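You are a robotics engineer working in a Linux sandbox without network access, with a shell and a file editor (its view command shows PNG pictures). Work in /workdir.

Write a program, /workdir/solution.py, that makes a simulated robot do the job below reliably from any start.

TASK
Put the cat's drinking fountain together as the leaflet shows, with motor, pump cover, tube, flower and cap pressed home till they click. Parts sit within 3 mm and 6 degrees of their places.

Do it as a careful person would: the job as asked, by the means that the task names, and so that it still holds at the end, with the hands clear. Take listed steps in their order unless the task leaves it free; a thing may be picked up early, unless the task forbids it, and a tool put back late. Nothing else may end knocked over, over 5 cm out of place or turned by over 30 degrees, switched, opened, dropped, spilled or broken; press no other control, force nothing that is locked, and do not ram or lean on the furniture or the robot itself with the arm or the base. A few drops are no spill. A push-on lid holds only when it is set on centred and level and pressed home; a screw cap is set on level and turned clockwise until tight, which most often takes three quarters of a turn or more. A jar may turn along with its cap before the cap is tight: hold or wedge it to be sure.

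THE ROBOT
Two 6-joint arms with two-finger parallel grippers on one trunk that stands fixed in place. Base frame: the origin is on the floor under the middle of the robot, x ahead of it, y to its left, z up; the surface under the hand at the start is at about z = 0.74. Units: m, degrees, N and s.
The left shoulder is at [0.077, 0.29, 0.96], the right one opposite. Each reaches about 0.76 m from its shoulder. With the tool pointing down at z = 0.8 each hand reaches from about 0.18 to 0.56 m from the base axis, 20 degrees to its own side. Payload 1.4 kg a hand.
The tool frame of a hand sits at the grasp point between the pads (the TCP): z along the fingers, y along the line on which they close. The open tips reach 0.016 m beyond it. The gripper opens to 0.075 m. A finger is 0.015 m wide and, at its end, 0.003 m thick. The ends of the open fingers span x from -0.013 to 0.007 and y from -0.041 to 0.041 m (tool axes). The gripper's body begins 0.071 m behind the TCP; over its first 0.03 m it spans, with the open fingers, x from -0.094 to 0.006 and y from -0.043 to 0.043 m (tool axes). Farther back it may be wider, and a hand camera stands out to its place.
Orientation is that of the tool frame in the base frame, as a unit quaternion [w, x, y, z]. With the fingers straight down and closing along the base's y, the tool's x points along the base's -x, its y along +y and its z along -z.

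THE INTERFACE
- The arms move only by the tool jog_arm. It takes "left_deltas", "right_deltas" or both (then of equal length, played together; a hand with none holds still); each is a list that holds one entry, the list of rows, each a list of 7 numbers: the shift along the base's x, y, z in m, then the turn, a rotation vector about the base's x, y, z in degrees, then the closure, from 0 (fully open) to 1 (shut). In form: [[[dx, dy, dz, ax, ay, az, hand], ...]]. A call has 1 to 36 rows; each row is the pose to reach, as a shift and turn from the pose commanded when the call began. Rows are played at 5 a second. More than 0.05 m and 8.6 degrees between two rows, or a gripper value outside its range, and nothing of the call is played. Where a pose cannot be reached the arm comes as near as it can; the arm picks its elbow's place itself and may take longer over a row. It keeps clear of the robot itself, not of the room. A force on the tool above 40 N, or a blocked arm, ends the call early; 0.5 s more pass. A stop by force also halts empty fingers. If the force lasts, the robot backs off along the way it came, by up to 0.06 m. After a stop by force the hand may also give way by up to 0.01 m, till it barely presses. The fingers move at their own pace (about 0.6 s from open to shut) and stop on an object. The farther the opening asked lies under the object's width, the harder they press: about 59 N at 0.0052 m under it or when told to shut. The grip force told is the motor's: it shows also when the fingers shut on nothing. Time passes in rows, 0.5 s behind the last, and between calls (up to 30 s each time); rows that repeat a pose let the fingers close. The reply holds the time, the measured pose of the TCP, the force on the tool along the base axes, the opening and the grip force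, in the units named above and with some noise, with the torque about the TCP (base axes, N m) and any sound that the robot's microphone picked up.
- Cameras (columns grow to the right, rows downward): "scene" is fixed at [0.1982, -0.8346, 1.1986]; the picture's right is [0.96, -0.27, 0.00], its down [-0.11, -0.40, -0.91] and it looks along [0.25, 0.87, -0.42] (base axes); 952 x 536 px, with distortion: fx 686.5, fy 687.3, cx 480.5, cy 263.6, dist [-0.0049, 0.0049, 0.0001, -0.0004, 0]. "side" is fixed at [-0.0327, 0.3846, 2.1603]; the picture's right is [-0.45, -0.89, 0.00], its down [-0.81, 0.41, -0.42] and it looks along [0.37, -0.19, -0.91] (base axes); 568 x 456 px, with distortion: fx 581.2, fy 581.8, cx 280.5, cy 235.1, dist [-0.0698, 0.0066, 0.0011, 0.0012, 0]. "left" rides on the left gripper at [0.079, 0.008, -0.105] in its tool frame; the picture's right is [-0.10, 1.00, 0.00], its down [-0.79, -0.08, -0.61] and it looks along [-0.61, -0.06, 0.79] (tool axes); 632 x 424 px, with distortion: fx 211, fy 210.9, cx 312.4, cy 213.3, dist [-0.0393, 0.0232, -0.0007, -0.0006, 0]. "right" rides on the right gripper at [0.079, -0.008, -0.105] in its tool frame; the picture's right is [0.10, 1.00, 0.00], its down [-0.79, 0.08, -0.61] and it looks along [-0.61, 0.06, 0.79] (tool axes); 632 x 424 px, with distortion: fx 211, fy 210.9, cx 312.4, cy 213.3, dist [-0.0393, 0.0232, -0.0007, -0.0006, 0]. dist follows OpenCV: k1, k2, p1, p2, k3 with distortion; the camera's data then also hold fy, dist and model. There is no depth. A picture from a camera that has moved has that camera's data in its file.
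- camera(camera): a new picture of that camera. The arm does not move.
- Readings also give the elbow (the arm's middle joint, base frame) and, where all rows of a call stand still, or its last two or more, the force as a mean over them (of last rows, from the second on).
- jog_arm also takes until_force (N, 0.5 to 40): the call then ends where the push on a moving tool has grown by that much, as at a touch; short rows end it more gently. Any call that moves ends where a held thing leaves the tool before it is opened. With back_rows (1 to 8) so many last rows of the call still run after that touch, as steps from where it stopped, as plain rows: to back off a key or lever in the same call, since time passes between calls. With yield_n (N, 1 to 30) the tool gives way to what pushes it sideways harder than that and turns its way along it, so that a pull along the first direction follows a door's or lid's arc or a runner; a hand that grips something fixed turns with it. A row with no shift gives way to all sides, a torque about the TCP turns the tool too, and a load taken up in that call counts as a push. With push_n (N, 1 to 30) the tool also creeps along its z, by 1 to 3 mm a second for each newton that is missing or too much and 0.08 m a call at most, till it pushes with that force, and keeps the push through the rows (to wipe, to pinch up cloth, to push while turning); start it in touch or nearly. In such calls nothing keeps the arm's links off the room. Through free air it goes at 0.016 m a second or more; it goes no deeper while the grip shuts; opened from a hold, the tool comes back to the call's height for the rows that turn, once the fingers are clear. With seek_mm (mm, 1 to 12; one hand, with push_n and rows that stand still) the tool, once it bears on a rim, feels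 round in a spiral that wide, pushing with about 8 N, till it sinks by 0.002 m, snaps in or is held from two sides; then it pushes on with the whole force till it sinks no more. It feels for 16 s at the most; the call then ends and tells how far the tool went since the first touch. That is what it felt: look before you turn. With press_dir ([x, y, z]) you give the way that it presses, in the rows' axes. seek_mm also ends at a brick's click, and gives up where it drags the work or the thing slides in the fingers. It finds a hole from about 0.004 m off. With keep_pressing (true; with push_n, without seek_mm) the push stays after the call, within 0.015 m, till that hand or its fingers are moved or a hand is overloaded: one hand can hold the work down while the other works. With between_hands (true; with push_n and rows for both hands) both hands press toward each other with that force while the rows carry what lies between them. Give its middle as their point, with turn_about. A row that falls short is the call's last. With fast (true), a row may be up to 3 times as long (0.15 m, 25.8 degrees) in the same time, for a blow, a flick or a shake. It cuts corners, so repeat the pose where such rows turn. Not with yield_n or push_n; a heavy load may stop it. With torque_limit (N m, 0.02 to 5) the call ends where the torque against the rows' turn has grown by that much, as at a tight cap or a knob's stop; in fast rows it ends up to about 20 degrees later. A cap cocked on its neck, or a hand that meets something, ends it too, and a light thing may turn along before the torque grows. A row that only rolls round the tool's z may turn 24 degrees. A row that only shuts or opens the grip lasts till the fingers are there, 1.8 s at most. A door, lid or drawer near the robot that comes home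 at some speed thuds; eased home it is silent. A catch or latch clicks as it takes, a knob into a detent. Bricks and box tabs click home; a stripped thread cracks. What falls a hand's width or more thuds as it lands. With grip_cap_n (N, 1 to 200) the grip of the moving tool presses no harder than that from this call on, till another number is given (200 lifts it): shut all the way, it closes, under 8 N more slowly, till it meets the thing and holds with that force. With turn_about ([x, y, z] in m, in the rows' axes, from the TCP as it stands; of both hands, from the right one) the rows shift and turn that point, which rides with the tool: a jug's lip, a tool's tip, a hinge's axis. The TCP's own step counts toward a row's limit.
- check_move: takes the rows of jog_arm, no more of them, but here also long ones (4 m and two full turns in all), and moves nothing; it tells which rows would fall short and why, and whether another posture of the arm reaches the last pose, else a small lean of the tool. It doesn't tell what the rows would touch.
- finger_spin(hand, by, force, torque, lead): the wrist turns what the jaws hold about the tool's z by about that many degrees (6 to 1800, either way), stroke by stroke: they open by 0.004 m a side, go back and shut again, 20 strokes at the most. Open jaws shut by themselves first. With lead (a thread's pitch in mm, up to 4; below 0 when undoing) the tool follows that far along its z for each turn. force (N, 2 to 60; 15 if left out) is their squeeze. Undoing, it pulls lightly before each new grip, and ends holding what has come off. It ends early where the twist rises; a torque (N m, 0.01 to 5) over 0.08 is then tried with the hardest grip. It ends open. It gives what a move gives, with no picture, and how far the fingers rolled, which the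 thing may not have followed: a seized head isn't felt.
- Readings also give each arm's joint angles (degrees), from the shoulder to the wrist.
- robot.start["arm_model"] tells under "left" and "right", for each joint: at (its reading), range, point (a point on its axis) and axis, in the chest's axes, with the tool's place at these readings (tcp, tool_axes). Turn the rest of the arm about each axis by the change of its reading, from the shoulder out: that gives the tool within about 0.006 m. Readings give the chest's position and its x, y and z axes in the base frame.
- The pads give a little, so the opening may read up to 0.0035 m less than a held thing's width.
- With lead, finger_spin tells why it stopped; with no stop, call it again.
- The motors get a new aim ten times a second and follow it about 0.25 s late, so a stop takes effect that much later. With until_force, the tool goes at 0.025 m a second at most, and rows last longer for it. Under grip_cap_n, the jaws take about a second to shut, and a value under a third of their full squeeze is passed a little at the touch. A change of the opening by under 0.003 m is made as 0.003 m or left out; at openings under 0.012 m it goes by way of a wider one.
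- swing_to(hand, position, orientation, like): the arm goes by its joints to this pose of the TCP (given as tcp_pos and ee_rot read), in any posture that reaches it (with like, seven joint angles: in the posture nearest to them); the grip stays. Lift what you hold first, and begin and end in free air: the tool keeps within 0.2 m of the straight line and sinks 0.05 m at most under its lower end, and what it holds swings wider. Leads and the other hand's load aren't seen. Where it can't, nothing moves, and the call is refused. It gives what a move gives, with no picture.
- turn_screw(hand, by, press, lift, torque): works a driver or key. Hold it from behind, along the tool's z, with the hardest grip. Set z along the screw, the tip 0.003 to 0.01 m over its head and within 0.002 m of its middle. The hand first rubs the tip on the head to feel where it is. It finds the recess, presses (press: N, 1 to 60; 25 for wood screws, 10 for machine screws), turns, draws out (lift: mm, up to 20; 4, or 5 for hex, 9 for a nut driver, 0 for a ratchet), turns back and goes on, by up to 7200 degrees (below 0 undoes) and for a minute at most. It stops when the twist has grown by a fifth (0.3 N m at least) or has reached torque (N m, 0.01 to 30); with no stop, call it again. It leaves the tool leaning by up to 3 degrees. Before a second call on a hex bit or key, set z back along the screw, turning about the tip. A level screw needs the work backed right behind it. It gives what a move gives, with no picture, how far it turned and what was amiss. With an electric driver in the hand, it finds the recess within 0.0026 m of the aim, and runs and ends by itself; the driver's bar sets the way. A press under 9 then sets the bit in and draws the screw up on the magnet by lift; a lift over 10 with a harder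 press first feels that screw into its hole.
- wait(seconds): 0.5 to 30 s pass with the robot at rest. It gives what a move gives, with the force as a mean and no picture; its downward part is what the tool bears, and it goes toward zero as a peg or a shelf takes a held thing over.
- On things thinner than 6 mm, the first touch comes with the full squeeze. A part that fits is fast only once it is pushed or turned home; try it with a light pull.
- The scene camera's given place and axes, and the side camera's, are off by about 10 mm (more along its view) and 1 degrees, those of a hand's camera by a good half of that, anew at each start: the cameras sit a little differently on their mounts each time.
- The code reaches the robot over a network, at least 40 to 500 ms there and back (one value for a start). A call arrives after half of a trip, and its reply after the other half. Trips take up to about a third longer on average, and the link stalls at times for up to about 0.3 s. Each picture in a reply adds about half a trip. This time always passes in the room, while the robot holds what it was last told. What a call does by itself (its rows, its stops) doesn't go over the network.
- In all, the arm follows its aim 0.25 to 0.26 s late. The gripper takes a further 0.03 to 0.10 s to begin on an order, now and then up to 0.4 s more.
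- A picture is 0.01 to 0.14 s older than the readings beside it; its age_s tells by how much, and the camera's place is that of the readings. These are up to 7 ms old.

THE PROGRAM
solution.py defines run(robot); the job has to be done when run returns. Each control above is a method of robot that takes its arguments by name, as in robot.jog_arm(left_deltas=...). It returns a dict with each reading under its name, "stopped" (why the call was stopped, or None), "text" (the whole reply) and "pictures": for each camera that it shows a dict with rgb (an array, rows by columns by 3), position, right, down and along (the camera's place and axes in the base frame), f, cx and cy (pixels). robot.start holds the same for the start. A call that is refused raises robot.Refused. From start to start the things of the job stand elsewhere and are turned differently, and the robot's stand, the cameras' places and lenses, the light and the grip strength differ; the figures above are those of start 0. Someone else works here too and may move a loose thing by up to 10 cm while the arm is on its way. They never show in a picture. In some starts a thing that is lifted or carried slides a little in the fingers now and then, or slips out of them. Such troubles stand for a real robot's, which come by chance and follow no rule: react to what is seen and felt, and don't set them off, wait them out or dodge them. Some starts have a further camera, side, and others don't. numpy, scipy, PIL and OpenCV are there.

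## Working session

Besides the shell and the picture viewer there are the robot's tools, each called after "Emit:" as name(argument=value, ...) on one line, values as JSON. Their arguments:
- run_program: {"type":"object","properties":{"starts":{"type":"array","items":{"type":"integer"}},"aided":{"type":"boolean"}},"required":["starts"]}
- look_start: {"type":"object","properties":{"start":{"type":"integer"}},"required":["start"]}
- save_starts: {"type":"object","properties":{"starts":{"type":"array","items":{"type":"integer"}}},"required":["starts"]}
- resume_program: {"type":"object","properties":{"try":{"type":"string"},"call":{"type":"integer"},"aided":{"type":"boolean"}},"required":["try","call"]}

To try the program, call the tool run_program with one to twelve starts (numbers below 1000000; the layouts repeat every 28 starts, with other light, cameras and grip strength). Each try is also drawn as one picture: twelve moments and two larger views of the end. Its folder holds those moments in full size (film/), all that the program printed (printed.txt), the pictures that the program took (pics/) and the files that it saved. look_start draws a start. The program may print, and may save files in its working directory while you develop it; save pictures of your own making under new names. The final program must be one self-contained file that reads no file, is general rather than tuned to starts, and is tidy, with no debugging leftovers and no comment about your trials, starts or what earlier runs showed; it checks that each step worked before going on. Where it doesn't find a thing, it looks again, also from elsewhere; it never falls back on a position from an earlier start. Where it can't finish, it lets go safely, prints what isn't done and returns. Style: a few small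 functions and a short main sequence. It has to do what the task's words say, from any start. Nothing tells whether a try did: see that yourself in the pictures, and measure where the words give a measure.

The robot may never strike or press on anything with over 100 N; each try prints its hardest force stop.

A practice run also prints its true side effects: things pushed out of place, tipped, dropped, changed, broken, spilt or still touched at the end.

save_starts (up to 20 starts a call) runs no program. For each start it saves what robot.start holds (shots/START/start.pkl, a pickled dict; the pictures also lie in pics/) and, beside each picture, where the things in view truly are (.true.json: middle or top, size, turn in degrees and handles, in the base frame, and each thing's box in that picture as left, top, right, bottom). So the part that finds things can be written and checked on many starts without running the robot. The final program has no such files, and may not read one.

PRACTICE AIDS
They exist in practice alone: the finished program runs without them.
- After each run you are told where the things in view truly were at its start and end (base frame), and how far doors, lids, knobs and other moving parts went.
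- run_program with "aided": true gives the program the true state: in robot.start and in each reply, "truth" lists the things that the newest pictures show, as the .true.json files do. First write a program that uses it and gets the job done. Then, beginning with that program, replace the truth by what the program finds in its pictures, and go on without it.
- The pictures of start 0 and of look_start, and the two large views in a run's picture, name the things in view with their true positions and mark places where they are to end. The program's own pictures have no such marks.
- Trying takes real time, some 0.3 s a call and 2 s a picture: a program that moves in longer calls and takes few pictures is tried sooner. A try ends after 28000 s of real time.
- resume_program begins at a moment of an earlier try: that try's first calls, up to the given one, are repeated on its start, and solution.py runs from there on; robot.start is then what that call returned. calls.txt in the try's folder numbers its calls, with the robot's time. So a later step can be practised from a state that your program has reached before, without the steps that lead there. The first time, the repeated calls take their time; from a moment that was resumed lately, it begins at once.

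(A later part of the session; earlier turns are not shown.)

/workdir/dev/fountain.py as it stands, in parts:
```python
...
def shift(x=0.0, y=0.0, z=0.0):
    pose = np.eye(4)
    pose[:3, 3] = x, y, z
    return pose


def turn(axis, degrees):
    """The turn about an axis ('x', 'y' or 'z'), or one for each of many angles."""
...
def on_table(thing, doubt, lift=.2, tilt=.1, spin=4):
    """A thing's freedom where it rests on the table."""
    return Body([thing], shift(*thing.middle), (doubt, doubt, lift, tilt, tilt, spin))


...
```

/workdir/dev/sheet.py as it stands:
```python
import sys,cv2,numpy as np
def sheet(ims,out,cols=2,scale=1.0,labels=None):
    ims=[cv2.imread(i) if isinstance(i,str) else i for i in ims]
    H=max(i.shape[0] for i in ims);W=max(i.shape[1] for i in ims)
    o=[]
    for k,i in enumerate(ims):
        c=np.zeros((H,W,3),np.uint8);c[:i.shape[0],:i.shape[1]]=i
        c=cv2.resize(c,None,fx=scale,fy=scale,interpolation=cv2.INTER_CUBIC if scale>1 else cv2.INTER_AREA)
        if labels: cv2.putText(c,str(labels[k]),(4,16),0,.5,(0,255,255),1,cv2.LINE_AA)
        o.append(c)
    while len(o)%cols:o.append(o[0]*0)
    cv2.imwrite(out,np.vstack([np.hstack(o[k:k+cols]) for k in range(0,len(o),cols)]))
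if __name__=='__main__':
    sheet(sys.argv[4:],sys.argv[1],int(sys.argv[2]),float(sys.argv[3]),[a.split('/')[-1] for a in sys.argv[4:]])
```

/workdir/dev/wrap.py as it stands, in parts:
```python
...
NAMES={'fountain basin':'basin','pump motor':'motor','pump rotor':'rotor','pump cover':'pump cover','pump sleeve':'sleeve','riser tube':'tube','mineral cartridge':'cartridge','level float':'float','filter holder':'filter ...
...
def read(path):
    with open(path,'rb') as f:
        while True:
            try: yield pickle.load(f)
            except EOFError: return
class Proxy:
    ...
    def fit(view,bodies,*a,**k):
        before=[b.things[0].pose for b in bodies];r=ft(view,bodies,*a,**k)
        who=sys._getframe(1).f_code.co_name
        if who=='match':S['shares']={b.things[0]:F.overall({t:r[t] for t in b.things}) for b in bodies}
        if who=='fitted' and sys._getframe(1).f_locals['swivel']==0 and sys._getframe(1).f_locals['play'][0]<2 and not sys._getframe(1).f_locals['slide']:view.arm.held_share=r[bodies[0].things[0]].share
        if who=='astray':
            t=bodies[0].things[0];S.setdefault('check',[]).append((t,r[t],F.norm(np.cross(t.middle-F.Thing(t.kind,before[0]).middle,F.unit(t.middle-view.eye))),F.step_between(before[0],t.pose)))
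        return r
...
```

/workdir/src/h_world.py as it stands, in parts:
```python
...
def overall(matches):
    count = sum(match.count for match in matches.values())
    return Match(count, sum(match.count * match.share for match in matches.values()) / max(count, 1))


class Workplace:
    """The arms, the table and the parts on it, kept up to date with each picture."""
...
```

```bash
cd /workdir; cat src/k_main.py; cat dev/pre.py dev/wrap.py dev/stub.py; ls dev
```

```text
# ---------------------------------------------------------------- the job

def carry(work, thing, barred=None):
    """Makes the next move with a part on its way to its seat, or out of a barred area."""
    move = next_move(work, thing, barred)
    if move is None:
        if barred is not None:
            raise Trouble(f'the {thing.kind.name} is in the way')
        return fetch(work, thing)
    thing.doubtful = thing.kind.tumbles and thing.tilt > 0
    try:
        pick(work, move.arm, thing, move.grasp)
    except Moved:
        raise
    except Trouble:
        thing.failed += ((move.arm, thing.pose @ move.grasp),)
        raise
    if move.is_seat:
        insert(work, move.arm, move.place)
    else:
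        put_down(work, move.arm, move.place[None])


def clear(work, thing, by, margin):
    """Carries the other parts out of the way along which a thing is to be shifted."""
    for _ in range(12):
        if others := [other for other in in_the_way(work, swept(thing, by, margin)) if other is not thing]:
            carry(work, others[0], swept(thing, by, margin + 14))


def fetch(work, thing):
    """Makes room in front of a part that cannot be taken, and drags it nearer if it still cannot."""
    arm = work.nearest(thing.middle)
    way = unit((arm.base - thing.middle) * [1, 1, 0])
    clear(work, thing, (110 if thing.kind.square else 230) * way, max(14, 60 - thing.kind.radius))
    if next_move(work, thing) is None:
        way = dragging_way(work, thing, way)
        clear(work, thing, 80 * way, 14)
        drag(work, arm, thing, way)


def slide_basin(work, by):
    arm, grasp = wall_grasp(work, by)
    close_in(work, arm, work.basin, grasp, 30)
    arm.set_fingers(0, grip_cap_n=40)
    start = arm.tool
    for _ in range(2):
        arm.nudge((by - (arm.tool - start)[:3, 3]) * [1, 1, 0], 8)
    arm.nudge(-.6 * arm.lag * [1, 1, 0])
    for thing in work.fountain:
        thing.pose = shifted(thing.pose, (arm.tool - start)[:3, 3] * [1, 1, 0])
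    arm.set_fingers(24)
    arm.rise(35)
    work.look(arm)
    expect(work, work.basin)


def set_basin(work):
    """Slides the basin to where the hands reach well into it, moving parts aside first."""
    by = basin_shift(work)
    if by.any():
        clear(work, work.basin, by, 14)
        slide_basin(work, by)
    work.site = work.basin.middle


def advance(work, step):
    """Does the next thing that is needed for a step of the leaflet."""
    kind = STEPS[step]
    if not work.table.any():
        survey(work)
    search(work)
    for thing in [thing for thing in work.loose if thing.doubtful]:
        examine(work, thing)
    things = [thing for thing in work.loose if thing.kind is kind]
    if BASIN in work.missing():
        raise Trouble('the basin is nowhere to be seen')
    if norm(work.basin.middle - work.site) > 30 and step <= STEPS.index(HOLDER):
        set_basin(work)
    elif work.wants_pressing:
        press_on(work, [thing for thing in work.fountain if thing.kind.clicks][-1])
    elif things:
        carry(work, things[0])
    else:
        raise Trouble(f'the {kind.name} is nowhere to be seen')


def free_hands(work):
    for arm in work.arms:
        if arm.held:
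            let_go(work, arm)


def fit_part(work, step):
    """Tries till a step's part sits in the fountain and all has clicked, or goes no deeper. Tells whether it does."""
    for _ in range(20):
        try:
            free_hands(work)
            advance(work, step)
        except Trouble as trouble:
            print('Trying again:', trouble)
        if len(work.fountain) > step + 1 and not work.wants_pressing:
            return True
    return False


def run(robot):
    work, done = Workplace(robot), 0
    while done < len(STEPS) and fit_part(work, done):
        done += 1
    with suppress(Trouble):
        free_hands(work)
        for arm in work.arms:
            park(work, arm)
    if STEPS[done:]:
        print('Not fitted:', ', '.join(kind.name for kind in STEPS[done:]))
    elif work.clicks_due > 0:
        print('All parts are fitted and pressed, but one click was not heard.')
    else:
        print('The fountain is put together.')
# pre-flight: the wrapper and the program on a logged run, as far as its calls stay the same
import lab,wrap,os,sys
os.makedirs('/tmp/pre',exist_ok=True);os.chdir('/tmp/pre')
try:wrap.main(None,'/workdir/runs/%s/log.pkl'%sys.argv[1],int(sys.argv[2]))
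except wrap.End as e:print('end',e)
print(open('trace.txt').read()[-400:])
# development wrapper: logs every call for offline replay, and prints errors against the truth
import os,sys,pickle,time,zlib,traceback,functools
os.environ.setdefault('OMP_NUM_THREADS','1');os.environ.setdefault('OPENBLAS_NUM_THREADS','1')
import numpy as np,cv2
cv2.setNumThreads(1)
np.set_printoptions(precision=1,suppress=True,linewidth=200)
NAMES={'fountain basin':'basin','pump motor':'motor','pump rotor':'rotor','pump cover':'pump cover','pump sleeve':'sleeve','riser tube':'tube','mineral cartridge':'cartridge','level float':'float','filter holder':'filter holder','carbon filter':'filter','drinking dish':'dish','flower spout':'flower','bubbler cap':'cap'}
class End(BaseException): pass
def read(path):
    with open(path,'rb') as f:
        while True:
            try: yield pickle.load(f)
            except EOFError: return
class Proxy:
    def __init__(s,robot,replay=None,upto=None,out='log.pkl'):
        s.r=robot;s.n=0;s.upto=upto;s.old=read(replay) if replay else None
        s.f=open(out,'wb') if out else None;s.truth=[];s.Refused=robot.Refused if robot else RuntimeError
        s.start=next(s.old)[2] if replay else robot.start;s.rec('start',{},s.start)
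    def rec(s,name,kw,o):
        if s.f: pickle.dump((name,kw,o),s.f);s.f.flush()
        s.o=o
        if o.get('truth'): s.truth=o['truth']
    def __getattr__(s,name):
        def call(**kw):
            s.n+=1
            if s.old and (s.upto is None or s.n<=s.upto):
                e=next(s.old,None)
                if e is None or e[0]!=name: raise End('replay ends at %d: %s'%(s.n,e and e[0]))
                o=e[2]
            elif s.r is None: raise End('upto')
            else: o=getattr(s.r,name)(**kw)
            s.rec(name,kw,o);return o
        return call
def instrument(F,P,out):
    def say(*a): print('#%d'%P.n,*a,file=out,flush=True)
    def true(t):
        c=[u for u in P.truth if NAMES.get(u['name'])==t.kind.name]
        return min(c,key=lambda u:np.linalg.norm(1000*np.array(u['centre'])-t.middle)) if c else None
    def terr(t):
        u=true(t);return 1000*np.array(u['centre'])-t.middle if u else np.full(3,np.nan)
    S={}
    def heldinfo(arm):
        w=S.get('w');t=arm.held
        if not(t and w and w.fountain):return ''
        u,b=true(t),true(w.basin)
        if not(u and b):return ''
        est=F.Thing(t.kind,arm.tool@arm.grip)
        d=(1000*(np.array(u['centre'])-b['centre'])-(est.middle-w.basin.middle))
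        return 'relerr %s foot %.1f/%.0f tilt %.1f/%d'%(d,est.pose[2,3]-740,1000*u['foot_top_z'][0]-740,np.degrees(np.arccos(min(1,est.pose[2,2]))),u['tilt'])
    mv=F.Arm.move
    def move(arm,*a,**k):
        try: return mv(arm,*a,**k)
        finally:
            ex=[l[:150] for l in arm.reply['text'].split('\n') if not l.startswith(('left_','right_','chest','time_s','stops so','left joints','right joints'))]
            say('   jog',arm.hand[0],sys._getframe(2 if sys._getframe(1).f_code.co_name in('nudge','rise','bear') else 1).f_code.co_name,arm.tool[:3,3],'lag',arm.lag,'F %.1f w %.1f'%(arm.push,arm.width),heldinfo(arm),*ex)
    F.Arm.move=move
    ft=F.fit;fits=[]
    def fit(view,bodies,*a,**k):
        before=[b.things[0].pose for b in bodies];r=ft(view,bodies,*a,**k)
        who=sys._getframe(1).f_code.co_name
        if who=='match':S['shares']={b.things[0]:F.overall({t:r[t] for t in b.things}) for b in bodies}
        if who=='fitted' and sys._getframe(1).f_locals['swivel']==0 and sys._getframe(1).f_locals['play'][0]<2 and not sys._getframe(1).f_locals['slide']:view.arm.held_share=r[bodies[0].things[0]].share
        if who=='astray':
            t=bodies[0].things[0];S.setdefault('check',[]).append((t,r[t],F.norm(np.cross(t.middle-F.Thing(t.kind,before[0]).middle,F.unit(t.middle-view.eye))),F.step_between(before[0],t.pose)))
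        return r
    F.fit=fit
    mt=F.Workplace.match
    def match(w,view):
        S['w']=w;S['view']=view;t0=view.tool;mt(w,view);a=view.arm
        say('  look',a.hand[0],'corr',F.step_between(t0,view.tool),'held %.2f'%getattr(a,'held_share',0) if a.held else '',heldinfo(a),' '.join('%s %d/%.0f'%(t.kind.name[-6:][:4],c,100*s) for t,(c,s) in S.get('shares',{}).items() if c>0 and (s<.7 or t.kind is F.BASIN)))
    F.Workplace.match=match
    wa=F.Workplace.watch
    def watch(w,arm,own):
        v=wa(w,arm,own);say('  watch',heldinfo(arm));return v
    F.Workplace.watch=watch
    lo=F.Workplace.lose
    def lose(w,t):
        say('LOSE',t.kind.name,t.middle,'true off',terr(t));lo(w,t)
    F.Workplace.lose=lose
    fo=F.Workplace.follow
    def follow(w,view,group,*a):
        p=group[0].middle;r=fo(w,view,group,*a);say('  follow',group[0].kind.name,p,'->',group[0].middle,r,'true off',terr(group[0]));return r
    F.Workplace.follow=follow
    def traced(name,after=None):
        fn=getattr(F,name,None)
        if fn is None:return
        def short(a):
            if isinstance(a,F.Thing):return '%s%s'%(a.kind.name,a.middle)
            if isinstance(a,F.Kind):return a.name
            if isinstance(a,F.Arm):return a.hand
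            if isinstance(a,np.ndarray):return str(a) if a.size<7 else str(a.reshape(-1,4,4)[0,:3,3]) if a.shape[-2:]==(4,4) else ''
            return '' if hasattr(a,'fountain') else str(a)[:60]
        def g(*a,**k):
            say(name.upper(),*map(short,a))
            try:r=fn(*a,**k)
            except F.Trouble as e:
                if not hasattr(e,'said'):e.said=1;say('TROUBLE',type(e).__name__,e)
                raise
            if after:after(r,*a)
            return r
        setattr(F,name,g)
    def aft_survey(r,w,*a):say(' map',len(w.things),[k.name for k in w.missing()],' '.join('%s%s'%(t.kind.name[-6:],terr(t)[:2].round()) for t in w.things),[a.error for a in w.arms])
    def aft_move(m,w,t,*a):
        if m:
            T=t.pose@m.grasp;say(' plan',m.arm.hand,'lean %.0f r %.0f'%(F.angle_of(-m.grasp[2,0],-m.grasp[2,2]),np.linalg.norm((T[:3,3]-m.arm.base)[:2])),'joints',m.arm.joints_for(T).round(),'to',m.place[:3,3],m.is_seat)
        else: say(' no plan')
    def aft_insert(r,w,*a):
      for t,*c in S.pop('check',[]):
        u=true(t);say(' seated' if t in w.fountain else ' ASTRAY',t.kind.name,'off',terr(t)-terr(w.basin),u and (u['foot_top_z'],u['tilt'],u['yaw']),true(w.basin) and true(w.basin)['yaw'],'check %d/%.2f %.1f'%(*c[0],c[1]),c[2],'due',w.clicks_due)
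    traced('survey',aft_survey);traced('next_move',aft_move);traced('insert');traced('check_seat',aft_insert)
    traced('examine',lambda r,w,t:say(' examined',t.kind.name,t.tilt,'true',true(t) and true(t)['tilt'],terr(t)));traced('search')
    for n in('touch_down','pick','put_down','slide_basin','enter','sink','press','come_to_watch','release','let_go','drag','press_on','rescue','check_seated','fetch','clear'):traced(n)
    return S
def main(robot,replay=None,upto=None,job=None):
    import fountain as F
    __import__('shutil').copy('/workdir/dev/fountain.py','used.txt');P=Proxy(robot,replay,upto);out=open('trace.txt','w');instrument(F,P,out);t=time.time()
    try: job(F,P) if job else F.run(P)
    except Exception: traceback.print_exc(file=out);print(traceback.format_exc().split('\n')[-2])
    out.flush();print('calls',P.n,'real %.0f cpu %.0f'%(time.time()-t,time.process_time()))
import sys
sys.path.insert(0,'/workdir/dev')
import wrap
def run(robot): wrap.main(robot)
__pycache__
aa.py
ba.pkl
ba.py
ba_im.pkl
baapply.py
c1.py
c2.py
c3.py
c4.py
c5.py
c6.py
c7.py
cam0.pkl
cam1.pkl
cam10.pkl
cam11.pkl
cam2.pkl
cam3.pkl
cam4.pkl
cam5.pkl
cam6.pkl
cam7.pkl
cam8.pkl
cam9.pkl
cl.py
cmd.pkl
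col.pkl
cr.py
cr2.py
cr3.py
cs.py
cs1.py
cs2.py
ct
ct1.py
ct2.py
d1.py
d2.py
ds
dsl.py
e1.pkl
e1.py
e2.pkl
e2.py
e3.pkl
e4.pkl
e5.pkl
e6.pkl
e7.pkl
ed.py
el.py
ev.pkl
ev.py
evs.sh
ex1.py
ex2.py
ex3.py
ex4.py
exp.py
f1.py
fd
fdl.py
ff.py
ff2.py
fing.pkl
fountain.py
fx.py
g1.pkl
g1.py
g10.py
g2.py
g3.py
g5.pkl
g5.py
g6.py
g7.py
g8.py
g9.py
gh.py
h1.py
h2.py
hd
hd.py
hd2.py
hd3.py
hd4.py
hd5.py
hd6.py
hd7.py
hd_old
hs.py
k2.py
kin.py
kp.pkl
kp.py
kp2.py
kp3.py
kp4.py
lab.py
ld.py
lf.py
lg.py
lint.py
m1.py
mem.py
mkcs.py
mkct.py
mkds.py
mkfd.py
mkhd.py
mo.py
mo2.py
mo3.py
mock.py
mock.txt
mod.py
ms.pkl
ms.py
ms2.py
mv.py
mv2.py
o1.txt
o2.txt
oor.py
p
p.out
pic.py
pic2.py
pr.py
pr2.py
pr3.py
pr4.py
pr5.py
pr6.py
pr7.py
pr8.py
pre.py
press.pkl
probe7.py
probe8.py
prof.pkl
prof.py
prof2.py
pz.py
q
rb.py
rect.py
replay.py
s0.pkl
s1.pkl
s10.pkl
s11.pkl
s2.pkl
s3.pkl
s4.pkl
s5.pkl
s6.pkl
s7.pkl
s8.pkl
s9.pkl
same.py
sh2.py
sh3.py
sh4.py
sh5.py
sheet.py
show.py
sk.py
sk2.py
sl.py
st.py
stub.py
sv.py
sv2.py
svb.py
t1.py
t10.py
t11.py
t12.py
t13.py
t14.py
t15.py
t2.py
t3.py
t4.py
t5.py
t6.py
t7.py
t8.py
t9.py
tf.py
tj.py
tj2.py
tj_012_start12.pkl
tj_012_start17.pkl
tl.py
tm.py
tm2.py
tz.py
vis.py
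w1.py
w2.py
w3.pkl
w3.py
w4.py
watch.pkl
wrap.py
yb.py
yw.py
```

```bash
cd /workdir/dev; ./q 044_start44 76 140 170 | head -90; cat st.py ld.py replay.py lab.py | head -90
```

```text
#76 r unload [463.6 -543.6 760.] L[0.6 2.3 -0.7] F 0.7 w 16.8 e[-1.8 5.2 -1.3] f15.6/-5 t94.1/95
#76 RELEASE right 34
#77 r set_fingers [463.6 -543.6 760.1] L[0.6 2.3 -0.8] F 0.2 w 33.8 e[-2.8 4.2 -1.4] f15.7/-7 t94.1/94
#78 r release [465.7 -544.4 795.4] L[-1.5 3.1 1.8] F -1.2 w 33.8 
#79 @r [-0.1 0.7 -1.1 0.1 -0.3 0.1] 
#79 SLIDE_BASIN [-100. 20. 0.]
#80 r travel [304. -414. 972.3] L[-0.9 3. -0.4] F -0.1 w 33.8 
#81 l travel [505.6 -10.9 847.9] L[0. -0.1 -1.5] F -0.2 w 55.7 
#82 l set_fingers [507.4 -12. 848.9] L[-1.9 1.1 -1.] F -0.0 w 29.7 
#83 follow basin [590.6 24.5 774.6] -> [590.6 24.5 774.6] False true off [-100.6 -1.5 0.4]
#83 @l [0.2 2.2 -1.3 0.2 -0.1 -0.] filt 138/67
#84 l steer [505.3 -10.3 829.1] L[-1.4 0.3 1.8] F -0.1 w 29.7 
#85 follow basin [590.6 24.5 774.6] -> [590.6 24.5 774.6] False true off [-100.6 -1.5 0.4]
#85 @l [1.5 1.9 0.6 -0. -0.2 0.2] filt 139/62 filt 50/67 filt 138/51
#86 l steer [505.8 -11. 832.2] L[-1.6 0.2 1.5] F -0.1 w 29.7 
#87 follow basin [590.6 24.5 774.6] -> [590.6 24.5 774.6] False true off [-100.6 -1.5 0.4]
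#87 @l [-0.4 0.1 -0.5 -0. -0.1 -0.] filt 139/64 filt 56/62 filt 138/55
#87 LOSE basin [590.6 24.5 774.6] true off [-100.6 -1.5 0.4]
#87 TROUBLE Trouble the basin is not where it was
#87 SEARCH 
#88 l travel [492.4 75. 940.2] L[-1.6 0.8 1.3] F -0.2 w 29.7 
#89 l set_fingers [491.3 75.2 938.8] L[1.1 -0.2 1.4] F -0.5 w 75.0 
#90 follow basin [590.6 24.5 774.6] -> [590.6 24.5 774.6] False true off [-100.6 -1.5 0.4]
#90 LOSE basin [590.6 24.5 774.6] true off [-100.6 -1.5 0.4]
#90 @l [0. -0.4 0.8 -0.1 -0. 0.1] filt 139/66
#91 l travel [529. 169.5 940.8] L[1.6 0.6 0.6] F -0.7 w 75.0 
#92 follow basin [590.6 24.5 774.6] -> [590.6 24.5 774.6] False true off [-100.6 -1.5 0.4]
#92 LOSE basin [590.6 24.5 774.6] true off [-100.6 -1.5 0.4]
#92 follow filter [435.1 -89. 748.4] -> [435.1 -89. 748.4] False true off [0.9 1. -0.4]
#92 @l [-0.2 -1.1 -0.4 0. -0. -0.] 
#93 l travel [436.6 -10.9 941.6] L[-0.4 1.4 -1.6] F -0.7 w 75.0 
#94 follow basin [590.6 24.5 774.6] -> [590.6 24.5 774.6] False true off [-100.6 -1.5 0.4]
#94 LOSE basin [590.6 24.5 774.6] true off [-100.6 -1.5 0.4]
#94 @l [-0.6 0.1 0.3 0. -0. -0.1] 
#95 l travel [571.6 391. 929.2] L[0.5 -0.7 0.8] F -0.8 w 75.0 
#96 follow basin [590.6 24.5 774.6] -> [590.6 24.5 774.6] False true off [-100.6 -1.5 0.4]
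#96 LOSE basin [590.6 24.5 774.6] true off [-100.6 -1.5 0.4]
#96 @l [0.3 -1.5 0.1 -0.1 -0.1 -0.] 
#97 l travel [563.2 164.6 928.4] L[-1. 0.8 1.6] F -0.8 w 75.0 
#98 follow basin [590.6 24.5 774.6] -> [590.6 24.5 774.6] False true off [-100.6 -1.5 0.4]
#98 LOSE basin [590.6 24.5 774.6] true off [-100.6 -1.5 0.4]
#98 @l [0.5 1.3 -1.4 0.2 -0.1 0.] trid 16/68
#99 l travel [441.8 -19.5 952.4] L[1.2 -1.9 -2.4] F -0.5 w 75.0 
#100 follow basin [590.6 24.5 774.6] -> [590.6 24.5 774.6] False true off [-100.6 -1.5 0.4]
#100 LOSE basin [590.6 24.5 774.6] true off [-100.6 -1.5 0.4]
#100 @l [0. -0.3 0.9 -0. -0.1 0.1] 
#101 l travel [432.2 148.4 937.8] L[-1.3 1.7 2.2] F -0.5 w 75.0 
#102 follow basin [590.6 24.5 774.6] -> [590.6 24.5 774.6] False true off [-100.6 -1.5 0.4]
#102 LOSE basin [590.6 24.5 774.6] true off [-100.6 -1.5 0.4]
#102 @l [-0.2 0.9 0.9 -0.1 -0.1 0.1] filt 139/67
#103 l travel [452.7 371.6 919.9] L[1.2 -2. 0.] F -0.3 w 75.0 
#104 follow basin [590.6 24.5 774.6] -> [590.6 24.5 774.6] False true off [-100.6 -1.5 0.4]
#104 LOSE basin [590.6 24.5 774.6] true off [-100.6 -1.5 0.4]
#104 @l [-0.5 -0.5 1. -0.1 -0. 0.1] 
#105 l travel [282.6 358.5 929.] L[-0.5 1. 1.] F 0.0 w 75.0 
#106 follow basin [590.6 24.5 774.6] -> [590.6 24.5 774.6] False true off [-100.6 -1.5 0.4]
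#106 LOSE basin [590.6 24.5 774.6] true off [-100.6 -1.5 0.4]
#106 @l [0.9 -0.6 1.3 -0.1 -0.2 -0.] 
#107 l travel [251.8 139.9 930.8] L[-0.2 -0.5 -0.7] F -0.7 w 75.0 
#108 follow basin [590.6 24.5 774.6] -> [590.6 24.5 774.6] False true off [-100.6 -1.5 0.4]
#108 LOSE basin [590.6 24.5 774.6] true off [-100.6 -1.5 0.4]
#108 @l [0.1 0.2 0.2 -0.1 -0.1 0.] 
#109 l travel [305.6 416.8 971.1] L[-1. -2.6 -1.2] F -0.4 w 75.0 
#110 follow basin [590.6 24.5 774.6] -> [590.6 24.5 774.6] False true off [-100.6 -1.5 0.4]
#110 LOSE basin [590.6 24.5 774.6] true off [-100.6 -1.5 0.4]
#110 @l [-0.4 -0.4 0.4 -0.1 -0. -0.1] 
#111 l travel [368.3 270.3 949.1] L[0.5 2.6 0.9] F -0.5 w 75.0 
#112 follow basin [590.6 24.5 774.6] -> [590.6 24.5 774.6] False true off [-100.6 -1.5 0.4]
#112 LOSE basin [590.6 24.5 774.6] true off [-100.6 -1.5 0.4]
#112 @l [-0.4 0.2 0. 0. -0. -0.] 
#113 l travel [338.1 104.5 949.5] L[0.4 0.5 0.5] F -0.7 w 75.0 
#114 follow basin [590.6 24.5 774.6] -> [590.6 24.5 774.6] False true off [-100.6 -1.5 0.4]
#114 LOSE basin [590.6 24.5 774.6] true off [-100.6 -1.5 0.4]
#114 @l [0.1 0.4 -0.9 -0. -0. 0.] 
#115 l travel [482.1 55. 971.6] L[2.2 0.1 -1.7] F -0.6 w 75.0 
#116 follow basin [590.6 24.5 774.6] -> [590.6 24.5 774.6] False true off [-100.6 -1.5 0.4]
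#116 LOSE basin [590.6 24.5 774.6] true off [-100.6 -1.5 0.4]
#116 @l [0.8 1.1 -1.5 0. 0.1 0.1] 
#117 l travel [550.1 275.9 970.3] L[-0.8 -1.5 -0.3] F 0.8 w 75.0 
#118 follow basin [590.6 24.5 774.6] -> [590.6 24.5 774.6] False true off [-100.6 -1.5 0.4]
#118 LOSE basin [590.6 24.5 774.6] true off [-100.6 -1.5 0.4]
#118 @l [-0.1 -0.7 -1.2 -0. -0.1 0.] 
#119 l travel [495.3 475.9 968.3] L[0.5 0.2 1.7] F -0.2 w 75.0 
#120 @l [0.4 -0.5 0.6 -0.2 -0. -0.1] moto 17/59
#121 l travel [307.8 413. 970.4] L[-3.1 1. -0.4] F -0.5 w 75.0 
#122 r travel [569. -390.9 928.7] L[3.1 0.6 1.4] F -0.2 w 33.8 
#123 r set_fingers [569. -390.7 928.2] L[0. -0.2 0.5] F -0.2 w 75.0 
#124 @r [-0.4 -0.1 0.1 -0.1 -0.3 0.] tube 32/56
#125 r travel [562.5 -166.4 933.] L[-0.2 0.8 -2.5] F -1.3 w 75.0 
#126 follow basin [590.6 24.5 774.6] -> [590.6 24.5 774.6] False true off [-100.6 -1.5 0.4]
# replays a run with the code it used, and pickles the plain state at the first call of a function after call n
import sys,os,types,numpy as np,wrap,io,contextlib,pickle
run,n,fn=sys.argv[1],int(sys.argv[2]),sys.argv[3]
F=types.ModuleType('old');sys.modules['old']=F;exec(compile(open('/workdir/runs/%s/used.txt'%run).read(),'old','exec'),F.__dict__)
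P=wrap.Proxy(None,'/workdir/runs/%s/log.pkl'%run,None,None);f=getattr(F,fn)
def g(w,*a,**k):
    if P.n>=n:
        S=dict(table=w.table,room=w.room,err=[a.error for a in w.arms],start={k:v for k,v in P.start.items() if k!='pictures'},
          **{k:[(t.kind.name,t.pose) for t in getattr(w,k)] for k in('fountain','loose')})
        pickle.dump(S,open(f'/tmp/st_{run}_{n}.pkl','wb'));raise wrap.End('saved at %d'%P.n)
    return f(w,*a,**k)
setattr(F,fn,g)
try:
    with contextlib.redirect_stdout(io.StringIO()):F.run(P)
except BaseException as e:print(repr(e))
from lab import *
def load(name):
    S=pickle.load(open(f'/tmp/st_{name}.pkl','rb'));w=Workplace(types.SimpleNamespace(start=S['start']));K={k.name:k for k in [BASIN]+STEPS}
    w.table,w.room=S['table'],S['room']
    for a,e in zip(w.arms,S['err']):a.error=e
    for k in('fountain','loose'):setattr(w,k,[Thing(K[n],p) for n,p in S[k]])
    return w
from lab import *
import wrap,io
def replay(run,upto=None,out=None):
    """re-runs the program on a logged try; returns (workplace, last view, proxy)"""
    P=wrap.Proxy(None,'/workdir/runs/%s/log.pkl'%run,upto,None);S=wrap.instrument(F,P,out or io.StringIO())
    try: F.run(P)
    except wrap.End as e: print(e)
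    except Trouble as e: print('Trouble',e)
    return S.get('w'),S.get('view'),P
# offline helpers
import sys,glob,pickle,types,os
os.environ.setdefault('OMP_NUM_THREADS','1');os.environ.setdefault('OPENBLAS_NUM_THREADS','1')
import numpy as np,cv2
np.set_printoptions(precision=1,suppress=True,linewidth=200)
def build():
    src=''.join(open(f).read() for f in sorted(glob.glob('/workdir/src/[a-z]_*.py')))
    open('/workdir/dev/fountain.py','w').write(src);return src
build()
import fountain as F
from fountain import *
from sheet import sheet
NAMES={'fountain basin':BASIN,'pump motor':MOTOR,'pump rotor':ROTOR,'pump cover':COVER,'pump sleeve':SLEEVE,'riser tube':TUBE,'mineral cartridge':CARTRIDGE,'level float':FLOAT,'filter holder':HOLDER,'carbon filter':FILTER,'drinking dish':DISH,'flower spout':FLOWER,'bubbler cap':CAP}
def reading(o,h):
    q=o[h+'_ee_rot'];T=shift(*1000*np.array(o[h+'_tcp_pos']));T[:3,:3]=Rotation.from_quat(q,scalar_first=True).as_matrix();return T
def true_things(truth):
    out=[]
    for t in truth:
        k=NAMES.get(t['name'])
        if k is None: continue
        c=1000*np.array(t['centre'])
        if t['tilt']>45: P=shift(*c)@turn('z',t['yaw'])@turn('y',t['tilt'])@shift(0,0,-k.height/2)
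        else: P=shift(c[0],c[1],1000*t['foot_top_z'][0])@turn('z',t['yaw'])
        out.append(Thing(k,P))
    return out
def shots(name):
    """(hand, picture, reading, opening, truth, tag, reply)"""
    L=pickle.load(open('/workdir/dev/'+name+'.pkl','rb'));out=[]
    for e in L:
        o=e['o']
        if 'left_tcp_pos' in o:last=o
        for c,d in o['pictures'].items():
            if c in('left','right'): out.append(types.SimpleNamespace(hand=c,pic=d,tool=reading(last,c),w=1000*last[c+'_width'],truth=o.get('truth'),tag=e['tag'],o=last,call=e['name']))
    return out
def err(A,B):
    D=inv(A)@B;return np.r_[D[:3,3],Rotation.from_matrix(D[:3,:3]).as_rotvec(degrees=True)]
def draw(view,things,box=None,sc=1.0,gain=1.3,scene=None,text=None):
    x0,y0,x1,y1=box or (0,0,view.rgb.shape[1],view.rgb.shape[0])
    im=cv2.warpAffine(view.rgb[...,::-1].astype(np.uint8),np.array([[sc,0,-sc*x0],[0,sc,-sc*y0]],float),(int((x1-x0)*sc),int((y1-y0)*sc)),flags=cv2.INTER_CUBIC)
    im=(255*(im/255.)**(1/gain)).astype(np.uint8)
    for t in things:
        e=visible_edges(view,t,things if scene is None else scene)
        if len(e.side)==0: continue
        uv=view.project(apply(t.pose,e.points));off,sure=view.find_edges(uv,e.normals,e.side,1.5)
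        for u,g in zip(uv,(sure>.5)&(abs(off)<.8)): cv2.circle(im,tuple(np.round((u-[x0,y0])*sc*16).astype(int)),12 if sc<2 else 18,(0,255,0) if g else (0,0,255),-1,cv2.LINE_AA,4)
    if text: cv2.putText(im,text,(4,16),0,.5,(0,255,255),1,cv2.LINE_AA)
    return im
_View=F.View
def View(pic,tool,mount,width=None):
    v=_View(pic,tool,mount)
    if width is not None:v.blank_out(tool,width)
    return v
```

```bash
cd /workdir; cat src/d_find.py; sed -n 1,120p src/b_parts.py
```

```text
# ---------------------------------------------------------------- finding parts by colour

# Warmth, tint and brightness (logarithms, against the table's wood): from, to.
COLOURS = {
    'wood': ((-.1, .09), (-.035, .035), (-.8, .4)),
    'teal': ((-.7, -.36), (-.18, -.02), (-.9, .5)),
    'blue': ((-1.1, -.46), (.07, .3), (-1.3, .2)),
    'red': ((-.02, .6), (.2, .8), (-1.6, 0)),
    'yellow': ((.1, .8), (-.7, -.18), (-.6, .7)),
    'green': ((-.4, .03), (-.7, -.09), (-1.1, .3)),
    'beige': ((-.23, -.12), (-.03, .02), (-.1, .6)),
    'white': ((-.42, -.22), (0, .09), (.05, 1)),
    'grey': ((-.44, -.27), (.02, .1), (-.42, .22)),
    'pale': ((-.42, -.2), (0, .09), (-.5, 1)),
    'black': ((-.46, -.15), (-.01, .11), (-1.8, -.45))}
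CELL = 4.0
GRID = np.stack(np.meshgrid(np.arange(120, 930, CELL), np.arange(-780, 780, CELL), [TABLE], indexing='ij'), -1)[:, :, 0]

Sighting = namedtuple('Sighting', 'thing view quality')


def shades(view):
    """The picture in warmth, tint and brightness against the table's wood."""
    red, green, blue = np.log(cv2.GaussianBlur(view.rgb, (0, 0), .7) + 8).transpose(2, 0, 1)
    image = np.dstack([(red - blue) / 2, (red + blue) / 2 - green, green])
    points = GRID[::3, 45:-45:3].reshape(-1, 3)
    values = sample(image, view.project(points)[None])[0]
    wood = view.shows(points) & (values[:, 0] > .26) & (values[:, 2] > 3.9)
    return image - np.median(values[wood], 0) if wood.any() else image


def likeness(image, colour):
    excess = [np.maximum(low - channel, channel - high) / soft
              for channel, (low, high), soft in zip(cv2.split(image), COLOURS[colour], (.05, .03, .2))]
    return np.clip(1 - np.maximum.reduce(excess), 0, 1)


def plan_view(view, image, level):
    """The image laid out over the grid at a level, and where it is seen well."""
    points = (GRID + [0, 0, level - TABLE]).astype(np.float32)
    near = norm(points - view.eye, axis=-1) < 580
    pixels = np.zeros(near.shape + (2,), np.float32)
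    pixels[near] = view.project(points[near])
    return sample(image, pixels), sample(view.clear, pixels, cv2.INTER_NEAREST)


def bare_wood(view, image):
    values, seen = plan_view(view, image, TABLE)
    return likeness(values, 'wood') * seen


def stencils(kind, pose, level):
    """Averaging masks for a level cut through a resting part: its face, a band round that, the table round it."""
    count = int((1.42 * kind.radius + kind.height / 2 + 12) / CELL)
    steps = CELL * np.arange(-count, count + 1)
    points = apply(inv(pose), np.stack(np.meshgrid(steps, steps, [level], indexing='ij'), -1)[:, :, 0])
    face = kind.solids[0]
    away = outside(face, points)
    hole = (spread(face, points) < face.inner) & (pose[2, 2] > .9) & (not face.square)
    masks = (away < 0) & ~hole, (away >= 0) & (away < 4), (away > 4) & (away < 12)
    return [np.float32(mask / mask.sum()) for mask in masks]


def peaks(score, least):
    return np.argwhere((score > least) & (score == cv2.dilate(score, np.ones((9, 9)))))


def candidates(view, image, wood, kind):
    """Poses where the picture has a patch of the part's colour, shape and size on the wood, best first."""
    face, rest, lying = kind.solids[0], resting(kind, kind.tilts[0]), kind is TUBE
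    level = Thing(kind, rest).middle[2] if lying else TABLE + face.high - (6 if kind is ROTOR else 1.5)
    values, seen = plan_view(view, image, level)
    colour, green = (likeness(values, name) * seen for name in (face.colour, 'green'))
    if kind is BASIN:
        colour *= likeness(plan_view(view, image, TABLE + 2)[0], face.colour)
    poses = turn('z', np.arange(0, 180, 12) if lying else np.arange(0, 90, 7.5) if kind.square else [0]) @ rest
    masks = [stencils(kind, pose, level) for pose in poses]
    scores = np.array([cv2.filter2D(colour, -1, inside - around, borderType=cv2.BORDER_CONSTANT)
                       for inside, _, around in masks])
    best, found = scores.max(0), []
    for i, j in peaks(best, .25):
        k = scores[:, i, j].argmax()
        _, band, around = masks[k]
        score = best[i, j] * min(1, (cv2.getRectSubPix(wood, around.shape, (float(j), float(i))) * around).sum() / .4)
        if kind is FILTER:
            score *= min(1, (cv2.getRectSubPix(green, band.shape, (float(j), float(i))) * band).sum() / .25)
        if score > .25:
            found.append((shift(*GRID[i, j, :2]) @ poses[k], score))
    return sorted(found, key=lambda entry: -entry[1])[:1 + len(kind.seats)]


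def on_table(thing, doubt, lift=.2, tilt=.1, spin=4):
    """A thing's freedom where it rests on the table."""
    return Body([thing], shift(*thing.middle), (doubt, doubt, lift, tilt, tilt, spin))


def sightings(view, kinds):
    """All places where the picture may show these parts as they are laid out, each fitted and rated."""
    image, found = shades(view), []
    wood = bare_wood(view, image)
    for kind in dict.fromkeys(kinds):
        for pose, score in candidates(view, image, wood, kind):
            middle, lying = Thing(kind, pose).middle, kind is TUBE
            for angle in (0, 180) if lying else kind.turns:
                thing = Thing(kind, shift(*middle) @ turn('z', angle) @ shift(*-middle) @ pose)
                for _ in range(2 * kind.square):
                    fit(view, [on_table(thing, 8, 1.4, 1, 8)], [thing])
                match = fit(view, [on_table(thing, 6 if lying else 3, 5, 2, 8)], [thing], search=False)[thing]
                if match.count > 15:
                    found.append(Sighting(thing, view, score * match.share ** 2))
    return found


def apart(thing, others):
    """Whether a thing can be where it is taken to be, with the others in their places."""
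    def room(one):
        return one.kind.radius * (.4 if one.lying and one.kind.tumbles else .9)

    return all(norm((thing.middle - other.middle)[:2]) > room(thing) + room(other) for other in others)


def patch_level(kind, tilt):
    """The level at which a resting part shows most of its colour."""
    return TABLE + 1.6 * (Thing(kind, resting(kind, tilt)).middle[2] - TABLE)


def patches(view, image, wood, kind, known):
    """Points where the picture has a patch of a small part's colour on the wood that is no known thing, best first."""
    level, solid = patch_level(kind, 0), max(kind.solids, key=lambda solid: solid.outer * (solid.high - solid.low))
    points, (values, seen) = GRID + [0, 0, level - TABLE], plan_view(view, image, level)
    colour = np.float32(likeness(values, solid.colour) * seen)
    colour[colour > 0] *= ~hidden(at_level(view.eye, points[colour > 0], TABLE), view.eye, known)
    colour = cv2.morphologyEx(colour, cv2.MORPH_CLOSE, np.ones((2 * int(solid.outer / CELL) - 1,) * 2))
    box = (2 * int((kind.radius + kind.height / 2) / CELL) + 1,) * 2
    score = cv2.GaussianBlur(colour, (0, 0), solid.outer / CELL / 2) - cv2.blur(colour, box)
    score *= np.minimum(cv2.blur(np.float32(wood), box) / .4, 1)
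    return sorted(((points[i, j], score[i, j] / .3) for i, j in peaks(score, .1)), key=lambda entry: -entry[1])


def wrong_end(view, thing):
    """How plainly (0 to 1) the end that faces the camera is the other one, by its mark."""
    if not thing.kind.mark:
        return 0
    marked, *radii = thing.kind.mark
    eye, half = apply(inv(thing.pose), view.eye), thing.kind.height / 2
    end = 2 * half * (eye[2] > half)
    rings = apply(thing.pose @ turn('z', np.arange(0, 360, 7.5)), lattice(radii, [0], [end]))
    dark, plain = sample(view.rgb[..., 0] + 3, view.project(rings)).T
    has_mark = np.quantile(dark, .2) < .78 * np.median(plain)
    return np.clip((abs(eye[2] - half) - half) / norm(eye) / .3, 0, 1) * (has_mark != (abs(end - marked) < 1))


def guesses(view, kinds, known, area):
    """The likeliest ways in which these parts may lie in an area after a fall, apart from the known things."""
    image, found = shades(view), []
    wood = bare_wood(view, image)
    for kind in dict.fromkeys(kind for kind in kinds if not kind.square):
        in_area = [entry for entry in patches(view, image, wood, kind, known) if area[cells_of(entry[0])]]
        for point, score in in_area[:3]:
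            options = []
            for tilt in kind.tilts:
                spot = at_level(view.eye, point, patch_level(kind, tilt))[:2]
                for heading in range(0, 360, 15) if 0 < tilt < 180 else kind.turns:
                    thing = Thing(kind, shift(*spot) @ turn('z', heading) @ resting(kind, tilt))
                    fit(view, [on_table(thing, 5, 1, 1, 8)], [thing])
                    count, share = fit(view, [on_table(thing, 2, 3, 2, 8)], [thing], search=False)[thing]
                    quality = min(score, 1) * share ** 2 * (count / 100) ** .25 * (1 - .6 * wrong_end(view, thing))
                    options.append(Sighting(thing, view, quality * (count > 15)))
            found += sorted(options, key=lambda option: option.quality)[-10:]
    return found
# ---------------------------------------------------------------- the parts

# How a picture changes from inside an edge to outside it (brightness and two hues), on a rim's near and far side.
EITHER, DARKER, LIGHTER, WARMER = (0, 0, 0), (-1, 0, 0), (1, 0, 0), (-.2, 1, 1)
FOOT, TOP, RIDGE, HOLLOW = (EITHER, EITHER), (DARKER, EITHER), (DARKER, DARKER), (LIGHTER, LIGHTER)
# A solid is a ring or a square frame; a rim is an edge that shows in pictures, or a ring of so many dots.
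Solid = namedtuple('Solid', 'colour inner outer low high x y square', defaults=(0, 0, False))
Rim = namedtuple('Rim', 'radius height sides x y shape dots', defaults=(0, 0, 'round', 0))


@dataclass(frozen=True, eq=False)
class Kind:
    name: str
    solids: list
    rims: list
    width: float = 0        # across the place where it is gripped
    grip: float = 0         # how far over its foot the fingertips stay
    ends: tuple = ()        # the same for grips by its ends, for when it lies too far off
    mouth: float = 0        # height of its foot over the table when it meets its seat
    home: float = 0         # the same when it is home
    proud: float = 4.5      # how far over that it may seem to be once it has gone in
    drop: float = 0         # how far over that it is let go, where the fingers have no room
    seats: tuple = ((0, 0),)
    faces: tuple = ()       # if it clicks home: the heights at which fingertips can press on it, with their opening
    turns: tuple = (0,)     # turns about the upright that colour alone does not tell apart
    tilts: tuple = (0,)     # how it rests on the table: as it is laid out, then as it may after a fall
    under: float = 0        # how far over the table the fingertips stay when it is upside down
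    underside: tuple = ()   # rims that show only after a fall
    mark: tuple = ()        # the height of the end that has a dark ring, that ring's radius and a plain one's

    @property
    def radius(self):
        return max(solid.outer for solid in self.solids)

    @property
    def height(self):
        return max(solid.high for solid in self.solids)

    @property
    def depth(self):
        return self.mouth - self.home

    @property
    def steady(self):
        """By how many degrees it may lean and still be sure to settle on its foot."""
        return .4 * angle_of(max(solid.outer for solid in self.solids if solid.low == 0), self.height / 2)

    @property
    def tumbles(self):
        """Whether it may come to rest another way up than it is laid out and fitted."""
        return self.tilts[0] == 0 and len(self.tilts) > 1

    @property
    def square(self):
        return self.solids[0].square

    @property
    def clicks(self):
        return bool(self.faces)


CORNERS = ((38, 38), (-38, 38), (-38, -38), (38, -38))
BASIN = Kind(
    'basin',
    [Solid('teal', 75.8, 79.5, 0, 69.5, square=True), Solid('teal', 0, 79.5, 0, 8, square=True),
     Solid('teal', 20.6, 24.5, 7, 14.3), Solid('teal', 14.9, 17.9, 7, 16.3, 50), Solid('teal', 0, 2.9, 7, 48, -50)],
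    [Rim(79.5, 1.9, FOOT, shape='square'), Rim(77.42, 68.51, (LIGHTER, WARMER), shape='bead'),
     Rim(21.42, 12.76, HOLLOW), Rim(24.4, 14.62, RIDGE), Rim(24.43, 7.99, HOLLOW), Rim(19.96, 8.51, RIDGE),
     Rim(14.7, 16.7, HOLLOW, 50), Rim(17.91, 16.66, RIDGE, 50), Rim(17.21, 7.44, HOLLOW, 50),
     Rim(14.55, 8.11, RIDGE, 50), Rim(2.38, 49.41, RIDGE, -50)],
    width=4, grip=50, turns=(0, 90, 180, 270))
MOTOR = Kind(
    'motor', [Solid('black', 6.9, 19.78, 0, 24), Solid('black', 6.9, 16.5, 23, 30)],
    [Rim(19.53, .38, HOLLOW), Rim(19.83, 23.53, (EITHER, LIGHTER)), Rim(16.4, 28.96, (DARKER, LIGHTER)),
     Rim(6.83, 29.16, HOLLOW)],
    width=40, grip=12, mouth=14.5, home=8, faces=((29.5, 20),), tilts=(0, 90, 124, 180), under=12, mark=(30, 4, 12))
ROTOR = Kind(
    'rotor', [Solid('pale', 0, 11.34, 16.5, 29), Solid('black', 0, 6.04, 0, 17)],
    [Rim(6.02, .23, HOLLOW), Rim(11.48, 18.04, RIDGE), Rim(11.5, 28.74, RIDGE, shape='blades')],
    width=23, grip=20, mouth=38, home=20.5, turns=(0, 15, 30), tilts=(0, 74, 180), under=4)
COVER = Kind(
    'pump cover', [Solid('grey', 0, 19.87, 0, 22), Solid('grey', 3.2, 5.85, 21, 34)],
    [Rim(19.88, -.06, FOOT), Rim(19.8, 21.37, TOP), Rim(5.88, 22.05, HOLLOW), Rim(5.85, 32.96, TOP),
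     Rim(3.15, 34.11, HOLLOW)],
    width=40, grip=8, mouth=49.5, home=32, faces=((22, 22),), tilts=(0, 90, 141), under=18,
    underside=(Rim(16.9, 0, FOOT),))
SLEEVE = Kind(
    'sleeve', [Solid('blue', 20.6, 27.92, 0, 32)],
    [Rim(28.01, .31, FOOT), Rim(27.82, 31.69, TOP), Rim(20.59, 31.92, HOLLOW)],
    width=56, grip=17, mouth=54, home=14.8, tilts=(0, 90), underside=(Rim(20.6, 0, FOOT),))
TUBE = Kind(
    'tube', [Solid('pale', 6.3, 9.01, 2, 76), Solid('white', 6.3, 14, 0, 3)],
    [Rim(13.93, .7, RIDGE), Rim(14.07, 2.87, RIDGE), Rim(8.88, 75.14, TOP), Rim(6.06, 76.16, HOLLOW),
     Rim(7.2, 0, FOOT)],
    width=18, grip=50, ends=(-3, 64), mouth=66, home=54, faces=((3, 22.5), (76, 10)), tilts=(94, 0))
CARTRIDGE = Kind(
    'cartridge', [Solid('beige', 0, 13.95, 0, 42)],
    [Rim(13.94, 1.09, FOOT), Rim(13.67, 41.09, TOP)],
    width=28, grip=32, mouth=16.3, home=8, proud=5.5, seats=((50, 0),), tilts=(0, 90, 180), under=15,
    mark=(42, 7.5, 11.5))
FLOAT = Kind(
    'float', [Solid('red', 3.6, 12.77, 0, 18)],
    [Rim(12.77, .02, FOOT), Rim(12.78, 17.52, TOP), Rim(3.5, 17.83, HOLLOW)],
    width=26, grip=8, mouth=48, home=8, drop=25, seats=((-50, 0),), tilts=(0, 90), underside=(Rim(3.5, 0, FOOT),))
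HOLDER = Kind(
    'filter holder',
    [Solid('pale', 70.5, 75.4, 0, 18, square=True), Solid('white', 75, 80, 10.5, 13, square=True),
     Solid('white', 0, 75, 0, 3, square=True), Solid('white', 10, 14, 2, 26.6)]
    + [Solid('white', 21.6, 24.5, 2, 7, x, y) for x, y in CORNERS],
    [Rim(80.21, 13.2, FOOT, shape='square'), Rim(75.54, 18.34, RIDGE, shape='square'),
     Rim(70.6, 18.35, HOLLOW, shape='square'), Rim(9.9, 26.56, HOLLOW), Rim(13.93, 26.19, TOP),
     Rim(13.67, 2.47, HOLLOW)]
    + [rim._replace(x=x, y=y) for x, y in CORNERS
       for rim in (Rim(21.61, 7.43, HOLLOW), Rim(24.64, 7.37, RIDGE), Rim(14.99, 2.64, HOLLOW, dots=8))],
    width=28, grip=10, mouth=130, home=59)
FILTER = Kind(
    'filter', [Solid('white', 0, 17.8, 0, 16.7), Solid('green', 0, 20.6, 0, 16.6)],
    [Rim(20.55, .73, FOOT), Rim(20.52, 16.56, TOP), Rim(17.8, 16.46, RIDGE)],
    width=42, grip=7, mouth=66.5, home=62, seats=CORNERS, tilts=(0, 90, 180), under=4, mark=(16.6, 19.3, 10))
DISH = Kind(
```

```bash
cd /workdir/dev; cat ed.py; cat > fo1.py <<'E'
# tries the turn search of follow on the looks of a logged run
import sys,time,io,contextlib
from lab import *
import wrap
run,upto=sys.argv[1],int(sys.argv[2])
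G=types.ModuleType('old');sys.modules['old']=G;exec(compile(open('/workdir/runs/%s/used.txt'%run).read(),'old','exec'),G.__dict__)
P=wrap.Proxy(None,'/workdir/runs/%s/log.pkl'%run,upto,None);fo=G.Workplace.follow;out=sys.stdout
def follow(w,view,group):
    thing,poses=group[0],[m.pose for m in group]
    if thing.kind.square:
        u=[t for t in P.truth if wrap.NAMES.get(t['name'])==thing.kind.name]
        mid=thing.middle;res=[];t0=time.time()
        for a in range(-30,31,5):
            for m,p in zip(group,poses):m.pose=shift(*mid)@turn('z',a)@shift(*-mid)@p
            c,s=G.overall(G.fit(view,[G.on_table(thing,44,spin=3)._replace(things=group)],w.things))
            e=norm((1000*np.array(u[0]['centre'])-thing.middle)[:2]) if u else -1
            res.append('%d:%d/%.0f/%.0f'%(a,c,100*s,e) if s>.4 else '.')
        for m,p in zip(group,poses):m.pose=p
        print(P.n,thing.kind.name[:6],' '.join(res),'%.1fs'%(time.time()-t0),file=out,flush=True)
    return fo(w,view,group)
G.Workplace.follow=follow
try:
    with contextlib.redirect_stdout(io.StringIO()):G.run(P)
except wrap.End as e:print(e)
E
timeout 500 env PYTHONPATH=.:$PYTHONPATH python fo1.py 044_start44 135 | cut -c1-200
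```

```text
def sub(f,a,b,all=False):
    f='/workdir/src/'+[n for n in __import__('os').listdir('/workdir/src') if n.startswith(f+'_')][0]
    s=open(f).read();assert a in s,(f,a);assert all or s.count(a)==1,(f,a,s.count(a));open(f,'w').write(s.replace(a,b))
def put(f,start,end,new):
    """replaces from the line starting with start up to (not including) end"""
    f='/workdir/src/'+[n for n in __import__('os').listdir('/workdir/src') if n.startswith(f+'_')][0]
    s=open(f).read();i=s.index(start);j=s.index(end,i+1) if end else len(s);open(f,'w').write(s[:i]+new+s[j:])
83 basin . . . -15:433/84/1 -10:433/83/1 . . . . . . . . 1.7s
85 basin . . . -15:422/85/1 -10:424/84/1 . . . . . . . . 1.9s
87 basin . . . -15:426/78/1 -10:424/82/1 . . . . . . . . 1.8s
90 basin . . -20:511/63/1 -15:508/79/1 -10:506/85/1 -5:513/69/1 . . . . . . . 1.8s
92 basin . -25:494/41/1 . -15:485/86/2 -10:535/78/1 -5:525/74/1 . . . . . . . 1.8s
94 basin . . -20:518/41/1 -15:452/82/1 -10:454/82/1 -5:471/69/1 . . . . . . . 1.9s
96 basin . . . . . . . . . . . . . 0.9s
98 basin . . -20:329/49/2 -15:389/91/2 -10:387/90/2 -5:395/82/2 . . . . . . . 2.0s
100 basin . . -20:495/63/1 -15:455/83/1 -10:452/83/1 -5:452/76/1 . . . . . . . 1.9s
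102 basin . . -20:543/69/1 -15:545/77/1 -10:543/77/1 -5:545/68/2 . . . . . . . 1.6s
104 basin -30:211/44/15 . . -15:258/81/2 -10:269/80/2 . . . . . . . . 1.6s
106 basin . . -20:381/55/2 -15:372/78/1 -10:374/76/1 -5:389/75/1 0:468/48/2 . . . . . . 1.7s
108 basin . . -20:324/60/1 -15:349/63/1 -10:345/64/1 -5:200/42/67 . . . . . 25:88/49/118 . 0.7s
110 basin . -25:265/47/1 -20:276/66/1 -15:269/73/0 -10:282/82/1 -5:326/78/1 . . . . . . . 1.4s
112 basin . . -20:443/68/1 -15:454/67/1 -10:457/63/1 -5:462/63/1 . . . . . . . 1.3s
114 basin . -25:561/51/1 -20:567/67/0 -15:568/69/1 -10:507/73/1 -5:515/71/1 . . . . . . . 1.6s
116 basin . . . -15:508/58/1 -10:500/71/2 . . . . . . . . 1.7s
118 basin . . . -15:288/91/2 -10:285/93/2 . 0:273/41/2 . . . . . . 1.7s
126 basin . -25:359/45/3 -20:360/47/3 -15:376/89/3 -10:393/88/3 . . . . . . . . 1.6s
128 basin . . . -15:485/53/2 -10:485/56/2 -5:486/51/2 . . . . . . . 1.6s
130 basin . . -20:428/69/2 -15:387/71/2 -10:386/68/2 -5:370/68/2 . . . . . . . 1.4s
132 basin . . . . . . . 5:99/56/24 . . . . . 1.2s
134 basin . . -20:310/76/1 -15:312/76/1 -10:263/70/2 -5:268/67/2 0:268/48/4 . . . . . . 1.4s
upto
```

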